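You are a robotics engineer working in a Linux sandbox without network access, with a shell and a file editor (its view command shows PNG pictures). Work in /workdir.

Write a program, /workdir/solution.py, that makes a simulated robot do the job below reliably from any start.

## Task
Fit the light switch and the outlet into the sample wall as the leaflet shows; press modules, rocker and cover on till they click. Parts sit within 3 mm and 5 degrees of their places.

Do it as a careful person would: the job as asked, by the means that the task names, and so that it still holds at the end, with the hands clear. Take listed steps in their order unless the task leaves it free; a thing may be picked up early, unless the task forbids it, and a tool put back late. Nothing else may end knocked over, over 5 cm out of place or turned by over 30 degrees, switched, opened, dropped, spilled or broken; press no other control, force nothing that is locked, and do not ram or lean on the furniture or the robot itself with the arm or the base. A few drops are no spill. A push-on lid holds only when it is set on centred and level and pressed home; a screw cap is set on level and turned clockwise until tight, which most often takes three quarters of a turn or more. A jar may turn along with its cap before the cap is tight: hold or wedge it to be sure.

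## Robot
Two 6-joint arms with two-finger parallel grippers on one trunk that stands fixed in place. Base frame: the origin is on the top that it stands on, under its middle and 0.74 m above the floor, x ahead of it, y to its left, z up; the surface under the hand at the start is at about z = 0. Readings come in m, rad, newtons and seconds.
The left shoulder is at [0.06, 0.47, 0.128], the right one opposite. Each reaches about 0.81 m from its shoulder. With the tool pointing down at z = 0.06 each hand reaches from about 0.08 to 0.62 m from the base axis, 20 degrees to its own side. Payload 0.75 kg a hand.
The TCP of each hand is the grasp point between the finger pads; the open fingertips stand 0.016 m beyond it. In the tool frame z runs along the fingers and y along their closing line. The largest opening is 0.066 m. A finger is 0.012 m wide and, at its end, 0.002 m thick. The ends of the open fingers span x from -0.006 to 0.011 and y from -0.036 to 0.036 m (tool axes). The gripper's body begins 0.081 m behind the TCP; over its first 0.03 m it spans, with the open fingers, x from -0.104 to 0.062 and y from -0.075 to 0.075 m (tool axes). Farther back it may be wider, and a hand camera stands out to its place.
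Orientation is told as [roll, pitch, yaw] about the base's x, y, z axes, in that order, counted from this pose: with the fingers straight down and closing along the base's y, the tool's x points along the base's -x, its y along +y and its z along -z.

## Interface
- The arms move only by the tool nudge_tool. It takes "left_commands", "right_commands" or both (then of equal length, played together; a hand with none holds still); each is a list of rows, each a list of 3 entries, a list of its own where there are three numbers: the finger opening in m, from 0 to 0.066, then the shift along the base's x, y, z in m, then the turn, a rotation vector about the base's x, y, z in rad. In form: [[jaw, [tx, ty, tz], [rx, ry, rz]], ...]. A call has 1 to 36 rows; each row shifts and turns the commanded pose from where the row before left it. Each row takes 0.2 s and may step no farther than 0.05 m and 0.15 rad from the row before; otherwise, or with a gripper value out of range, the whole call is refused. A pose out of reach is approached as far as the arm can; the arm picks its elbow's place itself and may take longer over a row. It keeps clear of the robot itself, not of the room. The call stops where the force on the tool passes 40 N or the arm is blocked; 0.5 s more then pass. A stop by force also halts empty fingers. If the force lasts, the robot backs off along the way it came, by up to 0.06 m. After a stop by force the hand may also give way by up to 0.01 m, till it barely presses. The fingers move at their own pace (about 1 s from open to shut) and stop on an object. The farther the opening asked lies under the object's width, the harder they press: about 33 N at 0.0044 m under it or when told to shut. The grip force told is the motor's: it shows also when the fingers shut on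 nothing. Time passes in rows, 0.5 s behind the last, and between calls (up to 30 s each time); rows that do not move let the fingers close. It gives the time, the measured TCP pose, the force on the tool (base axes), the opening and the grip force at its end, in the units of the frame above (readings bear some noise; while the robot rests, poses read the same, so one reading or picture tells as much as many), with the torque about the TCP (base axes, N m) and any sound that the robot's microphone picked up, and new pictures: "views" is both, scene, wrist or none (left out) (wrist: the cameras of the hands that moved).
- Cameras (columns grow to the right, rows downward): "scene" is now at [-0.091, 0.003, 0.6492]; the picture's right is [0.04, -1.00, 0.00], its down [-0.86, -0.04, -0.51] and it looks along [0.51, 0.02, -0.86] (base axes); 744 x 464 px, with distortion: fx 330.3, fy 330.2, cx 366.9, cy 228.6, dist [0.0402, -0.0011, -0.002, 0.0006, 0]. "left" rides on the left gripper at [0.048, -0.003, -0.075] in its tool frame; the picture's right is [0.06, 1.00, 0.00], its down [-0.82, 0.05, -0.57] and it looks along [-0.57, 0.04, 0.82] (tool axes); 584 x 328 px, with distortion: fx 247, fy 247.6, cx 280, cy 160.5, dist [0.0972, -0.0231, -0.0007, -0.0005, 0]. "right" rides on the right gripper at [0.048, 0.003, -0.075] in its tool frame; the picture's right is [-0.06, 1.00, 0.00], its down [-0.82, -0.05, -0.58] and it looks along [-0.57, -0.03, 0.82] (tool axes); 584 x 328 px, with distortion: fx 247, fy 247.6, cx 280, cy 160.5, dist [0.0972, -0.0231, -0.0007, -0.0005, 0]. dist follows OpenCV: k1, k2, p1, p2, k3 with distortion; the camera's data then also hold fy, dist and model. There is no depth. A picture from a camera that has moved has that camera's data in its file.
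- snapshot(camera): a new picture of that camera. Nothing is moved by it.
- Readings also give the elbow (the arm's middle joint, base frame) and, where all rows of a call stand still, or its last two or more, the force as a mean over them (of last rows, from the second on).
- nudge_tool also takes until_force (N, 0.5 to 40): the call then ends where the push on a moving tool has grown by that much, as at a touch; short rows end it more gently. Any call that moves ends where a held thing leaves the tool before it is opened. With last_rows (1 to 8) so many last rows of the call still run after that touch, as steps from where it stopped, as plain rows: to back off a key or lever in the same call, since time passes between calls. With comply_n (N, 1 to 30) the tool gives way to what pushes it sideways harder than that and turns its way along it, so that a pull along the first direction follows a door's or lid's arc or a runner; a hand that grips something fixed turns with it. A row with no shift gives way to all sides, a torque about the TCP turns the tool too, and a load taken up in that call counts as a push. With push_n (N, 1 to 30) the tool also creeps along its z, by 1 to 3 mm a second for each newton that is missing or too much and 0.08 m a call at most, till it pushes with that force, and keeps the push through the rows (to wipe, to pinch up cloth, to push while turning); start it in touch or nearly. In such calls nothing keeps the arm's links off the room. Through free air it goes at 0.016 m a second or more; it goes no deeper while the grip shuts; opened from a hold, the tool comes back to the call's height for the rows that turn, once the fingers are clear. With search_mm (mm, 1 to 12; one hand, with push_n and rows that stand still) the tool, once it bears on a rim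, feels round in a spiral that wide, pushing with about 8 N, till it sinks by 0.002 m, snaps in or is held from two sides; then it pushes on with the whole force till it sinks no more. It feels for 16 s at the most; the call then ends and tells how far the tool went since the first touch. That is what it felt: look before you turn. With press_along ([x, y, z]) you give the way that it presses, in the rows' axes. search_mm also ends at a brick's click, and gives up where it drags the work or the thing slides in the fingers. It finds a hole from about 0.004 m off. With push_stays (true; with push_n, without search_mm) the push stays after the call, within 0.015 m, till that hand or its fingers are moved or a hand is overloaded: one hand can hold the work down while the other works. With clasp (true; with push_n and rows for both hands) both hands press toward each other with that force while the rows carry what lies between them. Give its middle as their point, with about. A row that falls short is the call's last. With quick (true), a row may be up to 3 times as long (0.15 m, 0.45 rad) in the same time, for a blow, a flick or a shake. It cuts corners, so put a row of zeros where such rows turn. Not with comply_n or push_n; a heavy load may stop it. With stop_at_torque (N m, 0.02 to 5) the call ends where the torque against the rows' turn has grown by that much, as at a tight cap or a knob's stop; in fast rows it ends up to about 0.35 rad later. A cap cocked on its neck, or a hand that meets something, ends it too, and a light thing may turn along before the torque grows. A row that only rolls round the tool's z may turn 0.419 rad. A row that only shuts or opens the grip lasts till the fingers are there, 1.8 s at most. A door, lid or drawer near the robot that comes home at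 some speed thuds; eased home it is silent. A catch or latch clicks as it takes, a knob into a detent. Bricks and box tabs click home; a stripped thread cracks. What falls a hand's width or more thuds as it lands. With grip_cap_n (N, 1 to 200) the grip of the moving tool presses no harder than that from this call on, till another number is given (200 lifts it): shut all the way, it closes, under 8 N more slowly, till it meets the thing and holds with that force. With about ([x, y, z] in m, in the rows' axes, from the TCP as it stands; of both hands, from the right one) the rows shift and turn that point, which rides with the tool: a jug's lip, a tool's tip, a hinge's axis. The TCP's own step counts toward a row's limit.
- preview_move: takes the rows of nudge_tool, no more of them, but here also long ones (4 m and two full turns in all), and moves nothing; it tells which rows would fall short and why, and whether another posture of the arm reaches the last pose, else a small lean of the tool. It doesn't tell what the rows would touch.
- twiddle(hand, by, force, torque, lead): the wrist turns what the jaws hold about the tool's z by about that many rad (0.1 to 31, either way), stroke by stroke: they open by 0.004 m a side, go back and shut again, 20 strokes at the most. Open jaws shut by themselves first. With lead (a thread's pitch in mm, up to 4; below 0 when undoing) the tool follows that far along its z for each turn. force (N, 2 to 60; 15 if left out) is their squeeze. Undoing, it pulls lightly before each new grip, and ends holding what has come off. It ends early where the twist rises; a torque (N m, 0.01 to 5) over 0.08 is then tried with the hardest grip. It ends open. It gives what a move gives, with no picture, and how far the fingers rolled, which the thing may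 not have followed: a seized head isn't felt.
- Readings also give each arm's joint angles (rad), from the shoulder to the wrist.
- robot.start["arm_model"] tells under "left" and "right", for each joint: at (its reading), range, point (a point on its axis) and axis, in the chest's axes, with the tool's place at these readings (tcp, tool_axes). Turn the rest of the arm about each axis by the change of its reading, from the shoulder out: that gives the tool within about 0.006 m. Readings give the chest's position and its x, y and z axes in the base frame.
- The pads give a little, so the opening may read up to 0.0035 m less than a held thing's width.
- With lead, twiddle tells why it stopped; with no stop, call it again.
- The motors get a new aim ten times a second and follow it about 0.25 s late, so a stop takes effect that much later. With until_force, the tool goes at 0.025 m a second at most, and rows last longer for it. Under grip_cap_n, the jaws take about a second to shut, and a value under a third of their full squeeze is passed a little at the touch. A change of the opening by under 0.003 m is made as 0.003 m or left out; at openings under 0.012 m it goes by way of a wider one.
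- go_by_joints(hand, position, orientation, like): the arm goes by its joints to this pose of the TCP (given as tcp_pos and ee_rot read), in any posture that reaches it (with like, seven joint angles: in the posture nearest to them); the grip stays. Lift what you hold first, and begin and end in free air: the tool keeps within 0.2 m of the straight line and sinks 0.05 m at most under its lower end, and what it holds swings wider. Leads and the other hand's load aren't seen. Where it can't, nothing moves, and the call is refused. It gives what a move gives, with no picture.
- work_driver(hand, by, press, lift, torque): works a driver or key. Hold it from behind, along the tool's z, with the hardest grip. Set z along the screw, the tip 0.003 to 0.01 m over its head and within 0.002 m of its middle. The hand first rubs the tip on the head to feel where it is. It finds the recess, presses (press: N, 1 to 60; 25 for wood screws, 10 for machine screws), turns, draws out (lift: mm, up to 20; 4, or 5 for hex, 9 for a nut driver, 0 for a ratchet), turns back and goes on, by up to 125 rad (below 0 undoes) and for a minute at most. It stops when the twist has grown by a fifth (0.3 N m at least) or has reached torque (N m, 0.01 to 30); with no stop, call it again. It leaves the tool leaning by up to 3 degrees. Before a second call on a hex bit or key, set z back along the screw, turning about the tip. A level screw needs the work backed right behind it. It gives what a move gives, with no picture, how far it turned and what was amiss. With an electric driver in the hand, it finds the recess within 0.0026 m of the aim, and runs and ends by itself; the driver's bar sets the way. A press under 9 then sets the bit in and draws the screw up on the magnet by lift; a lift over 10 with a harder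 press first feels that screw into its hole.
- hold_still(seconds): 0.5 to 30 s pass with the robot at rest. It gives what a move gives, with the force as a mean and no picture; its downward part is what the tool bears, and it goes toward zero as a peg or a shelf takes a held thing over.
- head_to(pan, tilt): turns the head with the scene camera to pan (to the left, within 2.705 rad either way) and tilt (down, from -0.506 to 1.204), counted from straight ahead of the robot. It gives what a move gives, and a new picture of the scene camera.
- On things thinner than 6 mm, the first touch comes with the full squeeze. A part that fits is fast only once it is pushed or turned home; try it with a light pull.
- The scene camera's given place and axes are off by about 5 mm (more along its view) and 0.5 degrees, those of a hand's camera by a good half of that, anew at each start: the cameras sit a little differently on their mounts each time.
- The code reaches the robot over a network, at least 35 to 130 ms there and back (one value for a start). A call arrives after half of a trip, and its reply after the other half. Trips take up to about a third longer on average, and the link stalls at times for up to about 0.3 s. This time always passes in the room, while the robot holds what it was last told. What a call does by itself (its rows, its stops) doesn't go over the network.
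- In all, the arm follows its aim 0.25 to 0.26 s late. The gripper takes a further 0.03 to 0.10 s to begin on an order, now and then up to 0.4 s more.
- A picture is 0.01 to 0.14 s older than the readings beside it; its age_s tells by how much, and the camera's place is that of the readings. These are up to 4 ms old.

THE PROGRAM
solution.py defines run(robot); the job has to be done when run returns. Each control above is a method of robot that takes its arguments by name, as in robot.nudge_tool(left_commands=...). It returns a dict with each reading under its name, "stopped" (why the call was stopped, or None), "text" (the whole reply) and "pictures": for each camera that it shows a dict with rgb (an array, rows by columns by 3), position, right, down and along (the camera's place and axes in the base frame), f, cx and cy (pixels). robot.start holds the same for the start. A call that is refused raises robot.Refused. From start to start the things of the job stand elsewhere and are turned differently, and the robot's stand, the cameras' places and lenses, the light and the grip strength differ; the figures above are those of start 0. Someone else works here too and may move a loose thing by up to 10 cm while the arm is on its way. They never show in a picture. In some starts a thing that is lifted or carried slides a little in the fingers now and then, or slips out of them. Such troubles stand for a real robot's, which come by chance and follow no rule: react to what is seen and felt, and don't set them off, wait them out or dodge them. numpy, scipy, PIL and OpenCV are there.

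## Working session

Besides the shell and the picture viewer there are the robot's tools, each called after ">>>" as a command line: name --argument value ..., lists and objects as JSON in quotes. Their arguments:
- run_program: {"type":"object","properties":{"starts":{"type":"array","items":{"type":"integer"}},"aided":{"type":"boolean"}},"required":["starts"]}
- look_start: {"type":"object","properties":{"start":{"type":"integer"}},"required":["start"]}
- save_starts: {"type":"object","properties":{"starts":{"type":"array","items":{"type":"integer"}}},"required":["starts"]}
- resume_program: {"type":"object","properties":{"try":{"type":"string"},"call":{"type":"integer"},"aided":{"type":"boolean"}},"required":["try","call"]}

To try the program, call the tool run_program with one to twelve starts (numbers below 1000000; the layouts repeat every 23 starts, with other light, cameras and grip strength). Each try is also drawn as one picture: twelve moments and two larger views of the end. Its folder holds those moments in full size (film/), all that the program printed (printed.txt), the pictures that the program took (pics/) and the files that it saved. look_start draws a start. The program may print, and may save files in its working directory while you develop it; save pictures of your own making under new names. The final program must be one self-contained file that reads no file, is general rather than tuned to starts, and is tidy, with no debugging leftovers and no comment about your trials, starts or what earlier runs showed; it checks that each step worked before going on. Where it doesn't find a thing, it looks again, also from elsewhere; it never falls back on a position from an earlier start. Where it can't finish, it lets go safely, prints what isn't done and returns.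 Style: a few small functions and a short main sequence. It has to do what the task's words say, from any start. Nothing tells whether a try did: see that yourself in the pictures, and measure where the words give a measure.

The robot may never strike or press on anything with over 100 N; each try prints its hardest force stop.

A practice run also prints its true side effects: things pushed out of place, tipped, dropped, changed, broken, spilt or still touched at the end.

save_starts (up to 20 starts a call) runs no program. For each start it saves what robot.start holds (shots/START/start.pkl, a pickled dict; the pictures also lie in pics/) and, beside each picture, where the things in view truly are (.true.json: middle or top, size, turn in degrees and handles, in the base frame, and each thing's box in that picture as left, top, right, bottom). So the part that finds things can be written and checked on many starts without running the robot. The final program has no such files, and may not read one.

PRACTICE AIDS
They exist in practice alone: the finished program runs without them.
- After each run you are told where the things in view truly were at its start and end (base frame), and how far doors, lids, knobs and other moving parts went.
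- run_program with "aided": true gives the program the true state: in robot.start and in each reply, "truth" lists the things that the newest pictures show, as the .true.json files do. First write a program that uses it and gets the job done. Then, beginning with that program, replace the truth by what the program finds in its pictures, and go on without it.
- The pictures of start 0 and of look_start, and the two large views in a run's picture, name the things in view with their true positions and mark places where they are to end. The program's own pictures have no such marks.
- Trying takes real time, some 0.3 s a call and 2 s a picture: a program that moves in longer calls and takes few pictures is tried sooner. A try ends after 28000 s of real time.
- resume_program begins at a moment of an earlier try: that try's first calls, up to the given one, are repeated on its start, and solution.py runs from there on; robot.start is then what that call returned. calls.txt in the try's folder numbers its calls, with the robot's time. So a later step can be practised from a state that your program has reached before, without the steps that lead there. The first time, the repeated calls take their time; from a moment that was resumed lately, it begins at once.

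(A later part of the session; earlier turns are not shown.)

>>> run_program --starts '[5,1]'

```text
start 5: the program ran to its end; ended at 159 s after 154 calls; force stops 0; side effects: none; picture: runs/017_start5/film.png
truly, at the start (base frame, m): double frame middle [0.287, 0.42, 0.005], turned -1.0 degrees; switch module middle [0.167, 0.042, 0.018], turned 84.0 degrees; outlet module middle [0.39, -0.223, 0.018], turned -123.0 degrees; switch rocker middle [0.101, -0.135, 0.005], turned -98.0 degrees; outlet cover middle [0.266, -0.222, 0.01], turned 87.0 degrees; switch and outlet leaflet middle [0.532, 0.136, 0.133], turned -101.0 degrees; new cartridge middle [0.25, -0.49, 0.032], turned -90.0 degrees
truly, at the end (base frame, m): double frame middle [0.287, 0.42, 0.005], turned -1.0 degrees; switch module middle [0.167, 0.042, 0.018], turned 84.0 degrees; outlet module middle [0.39, -0.223, 0.018], turned -123.0 degrees; switch rocker middle [0.101, -0.135, 0.005], turned -98.0 degrees; outlet cover middle [0.266, -0.222, 0.01], turned 87.0 degrees; switch and outlet leaflet middle [0.532, 0.136, 0.133], turned -101.0 degrees; new cartridge middle [0.25, -0.49, 0.032], turned -90.0 degrees; mixer tap leaflet middle [0.559, -0.7, 0.133], turned -90.0 degrees

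start 1: the program ran to its end; ended at 146 s after 154 calls; force stops 0; side effects: none; picture: runs/017_start1/film.png
truly, at the start (base frame, m): double frame middle [0.043, 0.188, 0.005], turned -143.0 degrees; switch module middle [0.338, 0.203, 0.018], turned -140.0 degrees; outlet module middle [0.3, -0.301, 0.018], turned 10.0 degrees; switch rocker middle [0.192, -0.261, 0.005], turned 109.0 degrees; outlet cover middle [0.407, -0.367, 0.01], turned -48.0 degrees; switch and outlet leaflet middle [0.565, -0.036, 0.133], turned -91.0 degrees
truly, at the end (base frame, m): double frame middle [0.043, 0.188, 0.005], turned -143.0 degrees; switch module middle [0.338, 0.203, 0.018], turned -140.0 degrees; outlet module middle [0.3, -0.301, 0.018], turned 10.0 degrees; switch rocker middle [0.192, -0.261, 0.005], turned 109.0 degrees; outlet cover middle [0.407, -0.367, 0.01], turned -48.0 degrees; switch and outlet leaflet middle [0.565, -0.036, 0.133], turned -91.0 degrees; new cartridge middle [0.25, -0.64, 0.032], turned -90.0 degrees
```

```bash
cd /workdir && cat runs/017_start*/notes.txt
```

```text
[0] joint 3 [-12, 0] [-0.28 -0.36 -0.48 -0.78 -1.12 -1.46 -1.37 -1.8 ] [-1.8  0.2 -0.4]
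[0] joint 3 [-20, 0] [-2.98 -2.71 -2.42 -2.17 -2.99 -2.34 -2.53 -1.8 ] [-1.8   1.19  0.69]
[0] joint 3 [-30, -10, 0] [-1.87 -2.25 -2.86 -2.16 -2.1  -1.96 -3.01 -2.92] [-2.92  0.55  2.1 ]
[0] joint 3 [-20, -20, 0] [-3.12 -1.91 -2.42 -2.19 -2.36 -1.94 -2.2  -1.13] [-1.13  0.42  2.69]
[0] joint 4 [-12, 0] [-0.44 -0.46 -0.5  -0.43 -0.54 -0.51 -0.36 -0.4 ] [-0.44 -0.4   2.69]
[0] joint 4 [-20, 0] [-0.41 -0.45 -0.42 -0.69 -0.63 -0.69 -0.68 -0.73] [-0.04 -0.73  3.18]
[0] joint 4 [-30, -10, 0] [-0.4  -0.6  -0.53  0.12 -0.26 -0.26 -0.19 -0.75] [ 0.58 -0.75  3.18]
[0] joint 4 [-20, -20, 0] [-0.48 -0.48 -0.1  -0.13 -0.24 -0.26 -0.4  -0.39] [-0.3  -0.39  2.57]
[0] joint 0 [-12, 0] [0.96 0.93 1.27 1.3  0.98 0.65 1.86 2.41] [-3.06  2.41  3.3 ]
[0] joint 0 [-20, 0] [2.86 3.11 2.89 3.47 2.12 2.02 3.15 2.25] [-0.6   2.25  3.58]
[0] joint 5 [-12, 0] [ 1.04  1.04  1.03  1.04 -0.96 -0.96  0.03 -0.97] [-2.02  0.98  3.19]
[0] joint 5 [-20, 0] [-0.97 -2.97 -2.97  1.01  1.02  1.01  3.03 -4.97] [-2.07  0.54  3.39]
[0] sink
 [[-1.61 -2.4  -2.3  -1.89 -1.44 -3.55 -3.02 -3.29 -2.8  -3.58 -4.14 -3.35 -3.35 -4.72]
 [ 0.48  0.59  0.53  0.27  0.58  0.38  0.52  0.54  0.5   0.25  0.21  0.22  0.22  0.43]
 [ 3.39  3.2   3.1   2.1   0.7  -1.78 -3.68 -4.17 -3.88 -3.87 -3.75 -3.77 -3.67 -3.55]]
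[0] sink
 [[-3.83 -3.21 -4.01 -3.48 -2.55 -3.56 -3.   -3.24 -3.01 -3.09 -2.78 -2.92 -3.39 -4.09]
 [ 0.41  0.41  0.37  0.42  0.46  0.32  0.24  0.27  0.24  0.3   0.22  0.19  0.21  0.3 ]
 [-3.17 -3.08 -2.96 -2.97 -2.98 -3.96 -4.37 -4.36 -4.37 -4.37 -4.17 -4.17 -3.96 -3.75]]
[0] sink
 [[-3.1  -1.75 -2.88 -2.56 -2.31 -2.39 -2.16 -3.31 -3.56 -4.22 -3.21 -3.84 -4.17 -2.66]
 [ 0.34  0.13  0.32  0.27  0.23  0.28  0.33  0.32  0.35  0.27  0.25  0.26  0.35  0.06]
 [-2.28 -1.99 -2.28 -2.38 -2.39 -2.49 -3.98 -3.97 -3.86 -3.85 -3.77 -3.66 -3.45 -1.98]]
[0] real 67 cpu 1
[0] joint 3 [-12, 0] [-1.01 -2.33 -2.24 -1.18 -1.65 -1.7  -2.08 -2.14] [-2.14  1.54 -3.02]
[0] joint 3 [-20, 0] [-1.91 -2.2  -1.71 -1.45 -2.   -2.08 -2.14 -2.17] [-2.17  0.29 -3.09]
[0] joint 3 [-30, -10, 0] [-2.17 -1.84 -1.84 -1.76 -1.98 -1.93 -2.36 -2.1 ] [-2.1  0.4 -3. ]
[0] joint 3 [-20, -20, 0] [-1.66 -1.7  -1.86 -1.66 -1.75 -2.14 -2.36 -2.37] [-2.37  0.98 -3.22]
[0] joint 4 [-12, 0] [ 0.12 -0.    0.19  0.16  0.1  -0.55 -0.16 -0.35] [-1.07 -0.35 -3.11]
[0] joint 4 [-20, 0] [-0.17  0.34  0.38  0.28  0.2  -0.33 -0.19 -0.61] [-1.48 -0.61 -3.1 ]
[0] joint 4 [-30, -10, 0] [-0.42 -0.45 -0.67 -1.29 -1.23 -0.27 -0.94 -0.55] [-3.66 -0.55 -5.09]
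[0] joint 4 [-20, -20, 0] [-0.39 -0.81 -1.15 -0.95 -0.61 -0.7  -0.66 -0.84] [-1.43 -0.84 -4.21]
[0] joint 0 [-12, 0] [0.44 0.66 0.59 0.83 0.75 0.7  1.09 1.87] [-3.62  1.87 -3.99]
[0] joint 0 [-20, 0] [2.42 2.65 1.88 2.56 1.66 2.25 4.03 4.18] [-4.18  4.18 -3.47]
[0] joint 5 [-12, 0] [ 4.97  1.99  0.96  0.96  0.96  0.96 -0.03 -0.04] [-3.71 -0.84 -3.17]
[0] joint 5 [-20, 0] [ 1.99  1.98 -0.06 -0.03 -0.01  4.99 -2.02 -4.03] [-3.6   0.34 -3.19]
[0] sink
 [[ -3.61  -3.44  -2.02  -3.26  -2.98  -3.5   -2.86  -3.51  -3.86  -4.35  -4.32  -3.2   -3.42  -4.33]
 [  0.09   0.14  -0.15  -0.63   0.29  -0.04  -0.21  -0.18  -0.34  -0.31  -0.45  -0.25  -0.23  -0.28]
 [ -3.19  -3.19  -3.4   -5.58  -7.58  -9.46 -10.17 -10.56 -10.45 -10.44 -10.44 -10.36 -10.26 -10.15]]
[0] sink
 [[ -3.86  -2.97  -3.32  -3.74  -3.52  -3.55  -3.82  -4.29  -4.78  -4.77  -5.46  -4.68  -4.82  -3.79]
 [ -0.33  -0.13  -0.29  -0.39  -0.41  -0.27  -0.49  -0.46  -0.63  -0.63  -0.69  -0.45  -0.49  -0.57]
 [ -9.95  -9.87  -9.86 -10.06 -10.16 -11.06 -11.15 -11.24 -11.24 -11.24 -11.13 -11.04 -10.94  -9.07]]
[0] sink
 [[ -4.51  -4.24  -3.47  -3.62  -2.97  -3.68  -3.81  -4.67  -4.59  -4.42  -5.17  -3.69  -4.07  -4.3 ]
 [ -0.64  -0.66  -0.64  -0.66  -0.47  -1.01  -0.97  -0.07  -0.12  -0.23  -0.38  -0.06  -0.06   0.21]
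 [ -8.85  -8.76  -8.77  -8.77  -8.98  -9.76 -10.55 -11.35 -11.35 -11.35 -10.44 -10.36 -10.16 -10.06]]
[0] real 74 cpu 1
```

```bash
cd /workdir && ls -la . src dev && wc -l src/*.py
```

```text
.:
total 92
drwxr-xr-x  9 agent agent  4096 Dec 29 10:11 .
drwxr-xr-x 22 root  root   4096 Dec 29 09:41 ..
drwxr-xr-x  2 agent agent  4096 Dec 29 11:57 __pycache__
drwxr-xr-x  3 agent agent  4096 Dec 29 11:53 dev
drwxr-xr-x  2 agent agent  4096 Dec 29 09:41 pics
drwxr-xr-x 30 agent agent  4096 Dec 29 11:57 runs
drwxr-xr-x 42 agent agent  4096 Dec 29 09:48 shots
-rw-r--r--  1 agent agent 51450 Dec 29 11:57 solution.py
drwxr-xr-x  2 agent agent  4096 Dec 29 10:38 src
drwxr-xr-x  3 agent agent  4096 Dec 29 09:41 start0

dev:
total 19312
drwxr-xr-x 3 agent agent    4096 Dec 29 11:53 .
drwxr-xr-x 9 agent agent    4096 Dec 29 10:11 ..
drwxr-xr-x 2 agent agent    4096 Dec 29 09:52 __pycache__
-rw-r--r-- 1 agent agent 1487046 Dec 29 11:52 a.png
-rw-r--r-- 1 agent agent     741 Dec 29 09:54 an1.py
-rw-r--r-- 1 agent agent     535 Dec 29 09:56 an2.py
-rw-r--r-- 1 agent agent 1088232 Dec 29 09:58 b.png
-rwxr-xr-x 1 agent agent     274 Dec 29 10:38 build.sh
-rw-r--r-- 1 agent agent  511111 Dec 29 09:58 c_cover.png
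-rw-r--r-- 1 agent agent  707395 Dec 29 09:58 c_frame.png
-rw-r--r-- 1 agent agent  490331 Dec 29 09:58 c_rocker.png
-rw-r--r-- 1 agent agent  722231 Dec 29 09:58 c_switch.png
-rw-r--r-- 1 agent agent 2301612 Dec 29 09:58 c_wall.png
-rw-r--r-- 1 agent agent    4137 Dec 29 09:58 cal.py
-rw-r--r-- 1 agent agent     882 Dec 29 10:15 cal2.py
-rw-r--r-- 1 agent agent    3375 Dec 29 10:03 calf.py
-rw-r--r-- 1 agent agent    1479 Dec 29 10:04 col.py
-rw-r--r-- 1 agent agent    2966 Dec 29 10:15 common.py
-rw-r--r-- 1 agent agent     565 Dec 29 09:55 crop.py
-rw-r--r-- 1 agent agent    1609 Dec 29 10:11 exp1.py
-rw-r--r-- 1 agent agent     949 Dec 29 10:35 exp2.py
-rw-r--r-- 1 agent agent    4915 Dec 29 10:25 exp3.py
-rw-r--r-- 1 agent agent    1272 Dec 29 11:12 exp4.py
-rw-r--r-- 1 agent agent    1162 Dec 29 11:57 exp5.py
-rw-r--r-- 1 agent agent    1307 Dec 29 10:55 hook.py
-rw-r--r-- 1 agent agent     954 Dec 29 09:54 kin.py
-rw-r--r-- 1 agent agent    2019 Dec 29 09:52 lib.py
-rw-r--r-- 1 agent agent 2855390 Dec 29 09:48 m0.png
-rw-r--r-- 1 agent agent 2801388 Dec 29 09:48 m1.png
-rw-r--r-- 1 agent agent 3039347 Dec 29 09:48 m2.png
-rw-r--r-- 1 agent agent 2794050 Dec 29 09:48 m3.png
-rw-r--r-- 1 agent agent     582 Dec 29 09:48 mont.py
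-rw-r--r-- 1 agent agent     678 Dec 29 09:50 mt.py
-rw-r--r-- 1 agent agent    1000 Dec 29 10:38 show.py
-rw-r--r-- 1 agent agent     505 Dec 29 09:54 showlog.py
-rw-r--r-- 1 agent agent    1082 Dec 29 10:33 t1.py
-rw-r--r-- 1 agent agent     508 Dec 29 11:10 t2.py
-rw-r--r-- 1 agent agent     828 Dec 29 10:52 t3.py
-rw-r--r-- 1 agent agent     573 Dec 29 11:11 t4.py
-rw-r--r-- 1 agent agent    1440 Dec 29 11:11 t5.py
-rw-r--r-- 1 agent agent    1272 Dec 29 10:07 t_spot.py
-rw-r--r-- 1 agent agent  799086 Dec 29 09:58 text.png
-rw-r--r-- 1 agent agent    1600 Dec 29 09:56 vis0.py
-rw-r--r-- 1 agent agent    5059 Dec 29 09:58 vis1.py
-rw-r--r-- 1 agent agent    6602 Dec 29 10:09 walls.pkl

src:
total 64
drwxr-xr-x 2 agent agent  4096 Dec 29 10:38 .
drwxr-xr-x 9 agent agent  4096 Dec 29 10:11 ..
-rw-r--r-- 1 agent agent 10740 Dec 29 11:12 a_geom.py
-rw-r--r-- 1 agent agent 10909 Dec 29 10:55 b_vision.py
-rw-r--r-- 1 agent agent 10670 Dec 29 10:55 c_hand.py
-rw-r--r-- 1 agent agent  6218 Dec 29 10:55 d_bench.py
-rw-r--r-- 1 agent agent 10444 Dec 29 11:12 e_steps.py
  240 src/a_geom.py
  224 src/b_vision.py
  211 src/c_hand.py
  132 src/d_bench.py
  263 src/e_steps.py
 1070 total
```

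```bash
cd /workdir && cat src/a_geom.py src/c_hand.py
```

```text
"""Fit the light switch and the outlet into the sample wall, in the leaflet's order.

The scene camera finds the things roughly. All fine work is steered by the hand
cameras: outlines of the wall and the parts are fitted to each picture, so a part
is lined up with its seat whatever the arm's own readings say.
Poses are 4 x 4 matrices in metres; the shapes below are given in millimetres.
"""
from dataclasses import dataclass, replace

import cv2
import numpy as np
from numpy.linalg import inv, norm
from scipy.spatial.transform import Rotation

MM, DEG = 1e-3, np.pi / 180


class Trouble(Exception):
    """A step did not work out and has to be tried afresh."""


class Stopped(Trouble):
    """The robot ended a move early."""


# ---------------------------------------------------------------- poses

def pose(position=(0, 0, 0), yaw=0.0, turn=None):
    T = np.eye(4)
    T[:3, 3] = position
    T[:3, :3] = Rotation.from_rotvec((0, 0, yaw) if turn is None else turn).as_matrix()
    return T


def up(height):
    return pose((0, 0, height))


def apply(T, points):
    return points @ T[:3, :3].T + T[:3, 3]


def turn_of(T):
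    return Rotation.from_matrix(T[:3, :3]).as_rotvec()


def yaw_of(T):
    return np.arctan2(T[1, 0] - T[0, 1], T[0, 0] + T[1, 1])


def tilt_of(T):
    return np.arccos(min(T[2, 2], 1.0))


def wrap(angle, period=2 * np.pi):
    return (angle + period / 2) % period - period / 2


def levelled(T, height):
    return pose((T[0, 3], T[1, 3], height), yaw_of(T))


def difference(a, b):
    """Shift and turn, in base axes, that lead from pose a to pose b."""
    return np.r_[b[:3, 3] - a[:3, 3], turn_of(b @ inv(a))]


def displaced(T, change):
    """Pose T after a shift and a turn in base axes."""
    return pose(T[:3, 3] + change[:3], turn=change[3:]) @ pose(turn=turn_of(T))


# ---------------------------------------------------------------- shapes
# An edge point is a row: place, direction (the inside lies to its left), the range
# of slants at which it shows (above 0: seen from its outside), and how the inside
# differs from the outside in brightness and blueness.

ALWAYS, FACING, AVERTED = (-99, 99), (0, 99), (-99, 0)
BLUER, WARMER, DARKER, BRIGHTER, RED, BRASS = (0, 1), (0, -1), (-1, 0), (1, 0), (-1, -0.5), (0.5, -0.5)


def line(a, b, contrast, shows=ALWAYS, step=2.0):
    a, b = np.array(a, float), np.array(b, float)
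    count = max(int(norm(b - a) / step), 1)
    places = a + np.outer((np.arange(count) + 0.5) / count, b - a)
    return np.c_[places * MM, np.tile([*(b - a) / norm(b - a), *shows, *contrast], (count, 1))]


def rectangle(half, z, contrast, shows=ALWAYS, at=(0, 0), corner=3.0, step=2.0):
    (w, h), (x, y), c = half, at, corner
    sides = [(c - w, -h, w - c, -h), (w, c - h, w, h - c), (w - c, h, c - w, h), (-w, h - c, -w, c - h)]
    return np.vstack([line((x + x0, y + y0, z), (x + x1, y + y1, z), contrast, shows, step)
                      for x0, y0, x1, y1 in sides])


def slab(half, bottom, top, contrast, **options):
    """Outline of a block: the lower edges of its near sides, the upper of its far ones."""
    return np.vstack([rectangle(half, bottom, contrast, FACING, **options),
                      rectangle(half, top, contrast, AVERTED, **options)])


def trough(half, top, valley, contrast, shows):
    """Outline of a square top that dips to a valley along x."""
    h, near_top = half, top - (top - valley) * 3 / half
    sides = [((3 - h, -h, top), (h - 3, -h, top)), ((h, 3 - h, near_top), (h, 0, valley)),
             ((h, 0, valley), (h, h - 3, near_top))]
    return np.vstack([line(*np.multiply(ends, (s, s, 1)), contrast, shows) for s in (1, -1) for ends in sides])


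def circle(radius, z, contrast, at=(0, 0), count=12):
    angles = np.arange(count) * 2 * np.pi / count
    c, s = np.cos(angles), np.sin(angles)
    return np.c_[(at[0] + radius * c) * MM, (at[1] + radius * s) * MM, np.full(count, z * MM),
                 -s, c, np.tile([0, *ALWAYS, *contrast], (count, 1))]


def block(half, bottom, top, at=(0, 0)):
    return np.array([[at[0] - half[0], at[1] - half[1], bottom], [at[0] + half[0], at[1] + half[1], top]]) * MM


def box_area(w, h, x0=0):
    """Area of a box, or of the two boxes at -x0 and x0."""
    return lambda x, y: (abs(abs(x) - x0) < w) & (abs(y) < h)


def band_area(w, h, width):
    return lambda x, y: box_area(w + width, h + width)(x, y) & ~box_area(w, h)(x, y)


def ring(outer, inner, bottom, top):
    """Blocks round a square well."""
    bars = [((outer[0], (outer[1] - inner) / 2), (0, side * (outer[1] + inner) / 2)) for side in (1, -1)]
    bars += [(((outer[0] - inner) / 2, outer[1]), (side * (outer[0] + inner) / 2, 0)) for side in (1, -1)]
    return [block(half, bottom, top, at) for half, at in bars]


@dataclass(eq=False)
class Thing:
    """Its x runs along the wall's long side when it is fitted; z = 0 is its foot."""
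    name: str
    half: tuple             # half length and width
    top: float              # height
    rim: list               # edges against the background, with their contrast on wood
    marks: list             # edges within it
    blocks: list            # its body
    patches: list           # (colour, area) as seen from above
    foot: list = ()         # more rim edges, which vanish once it is fitted
    key: list = ()          # edges that tell its x from its y
    grip_z: float = 0       # height of the fingertips on it
    grip_widths: tuple = ()  # width between the fingers along its y and its x, 0 if unfit
    seat: tuple = ()        # place of its foot on the wall
    entry: float = 0        # height over the seat at which it enters the opening
    press_at: tuple = ()    # opening and height of the fingertips that press it home

    def edges(self, on_wood=True):
        rim = np.vstack([*self.rim, *self.foot])
        rim[:, 8:] *= on_wood
        return np.vstack([rim, *self.marks, *self.key])


WALL_HEIGHT = 0.0525
BAYS = ((-35.5, 0), (35.5, 0))
LETTERING = (
    [line((x + s * 0.95, -58 - s * 2.5, 0), (x + s * 0.95, -58 + s * 2.5, 0), DARKER, step=1.6)
     for x in (-38.65, -32.95, -18.25, -12.25, 21.8, 27.5, 33.15, 38.65, 46.25, 56.75) for s in (-1, 1)]
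    + [line((x + 3, -53.6, 0), (x - 3, -53.6, 0), DARKER, step=1.2) for x in (-32.9, 33.1, 48.7, 56.7)])
SLOTS = [rectangle((6, 1.4), 27.7, DARKER, at=(0, y), corner=0.5) for y in (-30.1, 30.1)]
MODULE = dict(half=(35, 35), top=36, rim=[slab((35, 35), 27, 27.7, BLUER, corner=4)],
              grip_z=28.7, grip_widths=(46, 48), entry=26, press_at=(55, 27.7))

WALL = Thing(
    "wall", (120, 75), 0,
    rim=[slab((119.8, 74.9), -12.5, 0, BLUER, step=4)],
    marks=[*[rectangle((26.4, 23.4), 0, RED, at=bay, corner=5) for bay in BAYS], *LETTERING,
           *[circle(3.8, 0, DARKER, (x, y)) for x in (-103.1, 103.1) for y in (-50, 50)]],
    blocks=[block((120, 75), -WALL_HEIGHT / MM, 0)],
    patches=[("pale", band_area(68, 30, 42)), ("red", box_area(22, 16, 35.5)), ("wood", band_area(126, 81, 10))])
SWITCH = Thing(
    "switch module", **MODULE, seat=(-35.5, 0, -26.1),
    marks=[slab((23.9, 23), 27.7, 34.6, BLUER)], key=[rectangle((11.1, 14.1), 36, WARMER, corner=2), *SLOTS],
    blocks=[block((35, 35), 26.5, 27.7), block((24, 23), 0, 35)],
    patches=[("blue", band_area(14, 14, 8)), ("neutral", band_area(25, 25, 7)), ("wood", band_area(40, 40, 8))])
OUTLET = Thing(
    "outlet module", **MODULE, seat=(35.5, 0, -26.1),
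    marks=[slab((24, 23), 27.7, 35.1, DARKER)],
    key=[*[circle(3.5, 19.8, BRASS, (x, 0), 16) for x in (-9.5, 9.5)], *SLOTS],
    blocks=[*ring((35, 35), 23, 26.5, 27.7), *ring((24, 23), 17.5, 0, 35)],
    patches=[("dark", box_area(21, 21)), ("neutral", band_area(25, 25, 7)), ("wood", band_area(40, 40, 8))])
FRAME = Thing(
    "frame", (76, 40.5), 10.5,
    rim=[slab((76, 40.4), 0, 10.2, BLUER, corner=5, step=3)],
    foot=[rectangle(half, z, WARMER, shows, at=bay) for bay in BAYS for half, z, shows in
          (((24.5, 23.5), 0, AVERTED), ((24.5, 23.5), 2.1, FACING), ((27.9, 27.9), 10.5, (0.65, 99)))],
    marks=[rectangle((27.9, 27.9), 10.5, DARKER, (-99, 0.2), at=bay) for bay in BAYS],
    blocks=[block((76, 6.25), 0, 10.5, (0, y)) for y in (-34.25, 34.25)]
    + [block((w, 40.5), 0, 10.5, (x, 0)) for x, w in ((-69.75, 6.25), (0, 7.5), (69.75, 6.25))],
    patches=[("neutral", band_area(65, 30, 9)), ("neutral", box_area(6, 28)), ("wood", box_area(18, 18, 35.5)),
             ("wood", band_area(84, 48, 8))],
    grip_z=4, grip_widths=(0, 15), seat=(0, 0, 1.8), entry=7.5, press_at=(0, 10.5))
ROCKER = Thing(
    "rocker", (27.5, 27.5), 11,
    rim=[trough(27.5, 11, 9.05, BLUER, AVERTED)], foot=[rectangle((27.5, 27.5), 0, BLUER, FACING)],
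    marks=[trough(27.5, 11, 9.05, BRIGHTER, (0.4, 99))],
    key=[rectangle((15.1, 0.8), 9.6, RED, corner=0.5)], blocks=[block((27.5, 27.5), 0, 9.5)],
    patches=[("pale", box_area(15, 15)), ("pale", band_area(17, 17, 8)), ("wood", band_area(33, 33, 8))],
    grip_z=5, grip_widths=(55, 55), seat=(-35.5, 0, 4), entry=7.9, press_at=(20, 11))
COVER = Thing(
    "cover", (27.5, 27.5), 20,
    rim=[rectangle((27.5, 27.5), 20, BLUER, AVERTED)], foot=[rectangle((27.3, 27.3), 10.8, BLUER, FACING)],
    marks=[rectangle((27.5, 27.5), 20, BRIGHTER, (0.4, 99)), circle(19.1, 20, DARKER, count=40)],
    key=[circle(2.5, 2, DARKER, (x, 0), 10) for x in (-9.5, 9.5)],
    blocks=[*ring((27.5, 27.5), 18.5, 11, 20), block((17, 17), 0, 1)],
    patches=[("grey", box_area(12, 12)), ("pale", band_area(19, 19, 7)), ("wood", band_area(33, 33, 8))],
    grip_z=15, grip_widths=(55, 55), seat=(35.5, 0, -6), entry=17.4, press_at=(44, 20))
PARTS = (SWITCH, OUTLET, FRAME, ROCKER, COVER)


def wall_with(parts):
    """The wall with these parts in their seats, as one thing."""
    marks, blocks = list(WALL.marks), list(WALL.blocks)
    for part in parts:
        covered = FRAME in parts and part in (SWITCH, OUTLET)
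        edges = np.vstack(part.key) if covered else replace(part, foot=()).edges(on_wood=False)
        marks.append(edges + np.r_[part.seat, np.zeros(7)] * MM)
        blocks += [corners + np.array(part.seat) * MM for corners in part.blocks]
    return replace(WALL, marks=marks, blocks=blocks)


def finger_edges(opening):
    """Outline of the fingertips from the hand camera; x points away from the camera."""
    edges = []
    for side in (1, -1):
        y = opening / MM / 2
        for ends, step in ((((-3.5, y, 0), (3.5, y, 0)), 0.5),
                           (((5.7, y + 0.2, 2), (15.6, y + 2.9, 30)), 2),
                           (((-9.55, y + 10.6, 22), (-5.4, y + 2.4, 2)), 1.5)):
            a, b = (np.array(ends) * (1, side, 1))[::side]
            edges.append(line(a, b, DARKER, step=step))
    return np.vstack(edges)


# ---------------------------------------------------------------- moving
# A hand's pose is that of the point between its fingertips, with z up the fingers,
# y along their closing line and the camera on the side of -x.

TIP = pose((-0.0045, 0, -0.0153))
OPEN = 0.066
JOINTS = [0, 1, 3, 4, 5, 6]                             # the joints that move
FINE = [1, 3, 4, 5]                                     # of these, the shoulder and the wrist
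FRICTION = np.array([4.5, 7, 7.5, 2, 2, 4]) * 1e-3      # rad by which a joint trails its command
STIFFNESS = np.array([43, 265, 227, 78, 37, 10])        # N m per rad


class Arm:
    """Geometry of one arm."""

    def __init__(self, start, side):
        model, chest = start["arm_model"][side], start["chest position"]
        self.rest = np.array(model["at"])[JOINTS]
        self.pivots = np.array(model["point"])[JOINTS] + chest
        self.axes = np.array(model["axis"])[JOINTS]
        self.axes /= norm(self.axes, axis=1, keepdims=True)
        axes = Rotation.from_matrix(np.transpose(model["tool_axes"]) * (-1, 1, -1))
        self.rest_pose = pose(np.add(model["tcp"], chest), turn=axes.as_rotvec()) @ TIP
        self.shoulder = self.pivots[1]

    def chain(self, angles):
        """The hand's pose at these joint angles, and how it changes with each."""
        T, pivots, axes = np.eye(4), [], []
        for pivot, axis, change in zip(self.pivots, self.axes, angles - self.rest):
            pivots.append(apply(T, pivot))
            axes.append(T[:3, :3] @ axis)
            T = T @ pose(pivot, turn=axis * change) @ pose(-pivot)
        T = T @ self.rest_pose
        return T, np.c_[np.cross(axes, T[:3, 3] - pivots), axes].T

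    def solve(self, goal, angles):
        for _ in range(6):
            T, slopes = self.chain(angles)
            error = difference(T, goal)
            if norm(error) < 1e-5:
                break
            step = np.linalg.solve(slopes.T @ slopes + 1e-5 * np.eye(6), slopes.T @ error)
            angles = angles + step * min(1, 0.4 / norm(step))
            angles[2] = max(angles[2], 0.1)
        return angles

    def stretch(self, position):
        """Distance from shoulder to wrist with the fingertips at this position, pointing down."""
        return norm(np.add(position, (0, 0, 0.2153)) - self.shoulder)

    def bearing(self, position):
        return np.arctan2(position[1] - self.shoulder[1], position[0] - self.shoulder[0])

    def twist(self, T):
        return wrap(yaw_of(T) - self.bearing(T[:3, 3]))

    def path(self, start, goal, step):
        """Poses along a straight line, turning the way that keeps the wrist off its end stop."""
        ends = [np.r_[T[:3, 3], self.twist(T), turn_of(pose(yaw=-yaw_of(T)) @ T)] for T in (start, goal)]
        change = ends[1] - ends[0]
        turn = change[3] + self.bearing(goal[:3, 3]) - self.bearing(start[:3, 3])
        count = int(max(norm(change[:3]) / step, np.hypot(turn, norm(change[4:])) / 0.1)) + 1
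        return [pose(p[:3], p[3] + self.bearing(p)) @ pose(turn=p[4:])
                for p in np.linspace(*ends, count + 1)[1:]]


class Hand(Arm):
    def __init__(self, robot, side):
        super().__init__(robot.start, side)
        self.robot, self.side = robot, side
        self.error = np.zeros(6)        # true pose against the read one
        self.wall_error = None          # the same when it was last over the wall
        self.lead = np.zeros(6)         # command against the joints
        self.opening, self.view, self.mount = OPEN, None, None
        self.part, self.held = None, None       # what it holds, and where
        self.clicked = False
        self.read(robot.start)

    def read(self, reply):
        self.reply = reply
        turn = Rotation.from_euler("xyz", reply[f"{self.side}_ee_rot"]).as_rotvec()
        self.reading = pose(reply[f"{self.side}_tcp_pos"], turn=turn) @ TIP
        self.angles = self.solve(self.reading, np.array(reply[f"{self.side}_joint angles"])[JOINTS])
        self.width = reply[f"{self.side}_grip_width"]
        self.load = reply.get(f"{self.side}_mean force", reply[f"{self.side}_force"])[2]
        self.clicked |= any(word in str(reply.get("heard")) for word in ("snap", "click"))
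        if reply.get("heard") or reply.get("stopped"): note("  !!", self.side, reply.get("heard"), reply.get("stopped"), reply["clock"]) #D
        if self.side in reply["pictures"] and self.mount is not None:
            self.view = View(reply["pictures"][self.side], self.pose @ self.mount)
            self.mask_fingers()

    @property
    def pose(self):
        return displaced(self.reading, self.error)

    @property
    def cargo(self):
        """Pose of the held part, or of the empty hand."""
        return self.pose @ self.held if self.part else self.pose

    def correct(self, seen, known):
        """Learn where the hand truly is from a thing that is seen off its known pose."""
        self.error = difference(self.reading, known @ inv(seen) @ self.pose)
        self.view.pose = self.pose @ self.mount

    def calibrate(self):
        """Find the camera's true place on the hand from the fingertips in its newest picture."""
        view, edges = View(self.reply["pictures"][self.side]), finger_edges(self.width)
        guess = search_edges(view, edges, self.reading, span=8, rise=10)[0]
        fit = fit_edges(view, edges, guess, (3, 3, 3, 0.3, 0.3, 0.3))
        self.mount = inv(fit.pose) @ view.pose
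        note('calibrate', self.side, fit.share) #D
        return fit.share > 0.8

    def mask_fingers(self):
        y = self.width / MM / 2
        tip = [(-5, y, 0), (5, y, 0), (-5, y + 1.6, 0), (-17, y + 26, 60), (26, y + 5, 60), (26, y + 26, 60)]
        root = [(-14, y + 14, 45), (-14, y + 70, 45), (60, y + 70, 75), (60, y + 6, 75), (21, y + 4, 45)]
        for corners in (tip, root):
            for side in (1, -1):
                self.view.ignore(self.pose, np.array(corners) * (1, side, 1) * MM)

    def rows(self, commands):
        """Rows that go through these joint commands, split where a step is too long."""
        poses, rows = [self.chain(angles)[0] @ inv(TIP) for angles in commands], []
        for step in map(difference, poses, poses[1:]):
            count = int(max(norm(step[:3]) / 0.048, norm(step[3:]) / 0.145)) + 1
            rows += [[self.opening, (step[:3] / count).tolist(), (step[3:] / count).tolist()]] * count
        return rows

    def send(self, commands, look=False, pause=0, slack=FRICTION):
        """Take the command through these joint angles; a lead beyond `slack` counts as sag."""
        rows = self.rows([self.angles + self.lead, *commands])
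        rows += [[self.opening, [0.0] * 3, [0.0] * 3]] * max(pause, look)
        aim = commands[-1] if commands else self.angles + self.lead
        for first in range(0, len(rows), 36):
            views = "wrist" if look and first + 36 >= len(rows) else "none"
            self.read(self.robot.nudge_tool(**{f"{self.side}_commands": rows[first:first + 36]}, views=views))
            if self.reply["stopped"]:
                self.lead = np.zeros(6)
                raise Stopped(self.reply["stopped"])
        self.lead = np.clip(aim - self.angles, -slack, slack)

    def plan(self, goals, step=0.03):
        """Joint commands that lead through the goals, each joint ahead by as much as it trails."""
        commands, angles, lead, here = [], self.angles, self.lead, self.reading
        for goal in goals:
            goal = displaced(goal, -self.error)
            for point in self.path(here, goal, step):
                change = self.solve(point, angles) - angles
                ahead = np.where(abs(change) > 0.003, np.sign(change) * FRICTION, np.clip(lead, -FRICTION, FRICTION))
                if not commands and norm(ahead - lead) > 0.005:
                    commands.append(angles + 0.8 * ahead + 0.2 * lead)
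                angles, lead = angles + change, ahead
                commands.append(angles + lead)
            here = goal
        return commands

    def move(self, *goals, look=False, step=0.03):
        self.send(self.plan(goals, step), look)

    def look(self):
        self.send([], look=True)

    def grip(self, opening):
        self.opening = float(min(opening, OPEN))
        self.send([], pause=2)

    def miss(self, goal):
        """Shift and turn that the held part, or the empty hand, still needs to be at the goal."""
        return difference(self.cargo, goal)

    def carry(self, *goals, **options):
        self.move(*[goal @ inv(self.held) if self.part else goal for goal in goals], **options)

    def trim(self, goal, sink=0.0):
        """Take out a small error with the wrist and sink with the shoulder; the other joints stay put."""
        slopes = self.chain(self.angles)[1]
        slopes[:3] += np.cross(slopes[3:].T, self.cargo[:3, 3] - self.pose[:3, 3]).T
        x, y, _, _, _, yaw = self.miss(goal)
        change = np.zeros(6)
        change[FINE] = np.linalg.solve(slopes[[0, 1, 2, 5]][:, FINE], [x, y, -sink, yaw])
        way = np.sign(change) * (abs(change) > 0.001)
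        idle = self.lead if sink else np.clip(self.lead, -FRICTION / 3, FRICTION / 3)
        lead = np.where(way, change + way * np.maximum(FRICTION, way * self.lead), idle)
        self.send([self.angles + lead], slack=np.inf if sink else FRICTION)

    def settle(self, goal, sideways=0.5 * MM, upright=1.5 * MM):
        """Bring the held part, or the empty hand, to the goal by the readings."""
        for attempt in range(9):
            miss = self.miss(goal)
            if attempt < 6 and (abs(miss[2]) > upright or norm(miss[:2]) > 2.5 * MM or norm(miss[3:5]) > 0.9 * DEG):
                self.carry(goal, step=0.008)
            elif norm(miss[:2]) > sideways or abs(miss[5]) > 0.3 * DEG:
                self.trim(goal)
            else:
                break
        note("    settle", attempt, self.miss(goal) * U) #D

    def press(self, force):
        """Bear down with this force. Bending the joints by their stiffness keeps the tips from sliding off."""
        for _ in range(3):
            if self.clicked or self.load > force - 2:
                break
            bend = self.chain(self.angles)[1][2] / STIFFNESS * (self.load - force)
            self.send([self.angles + self.lead + bend * share for share in np.arange(1, 6) / 5], pause=3, slack=np.inf)
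            note("    press", force, round(self.load, 1), self.reply[self.side + "_force"], self.cargo[:3, 3] * 1e3, turn_of(pose(yaw=-yaw_of(self.cargo)) @ self.cargo) / DEG, self.clicked) #D

    def ease(self):
        self.send([self.angles + self.lead * share for share in (0.6, 0.3, 0)])
```

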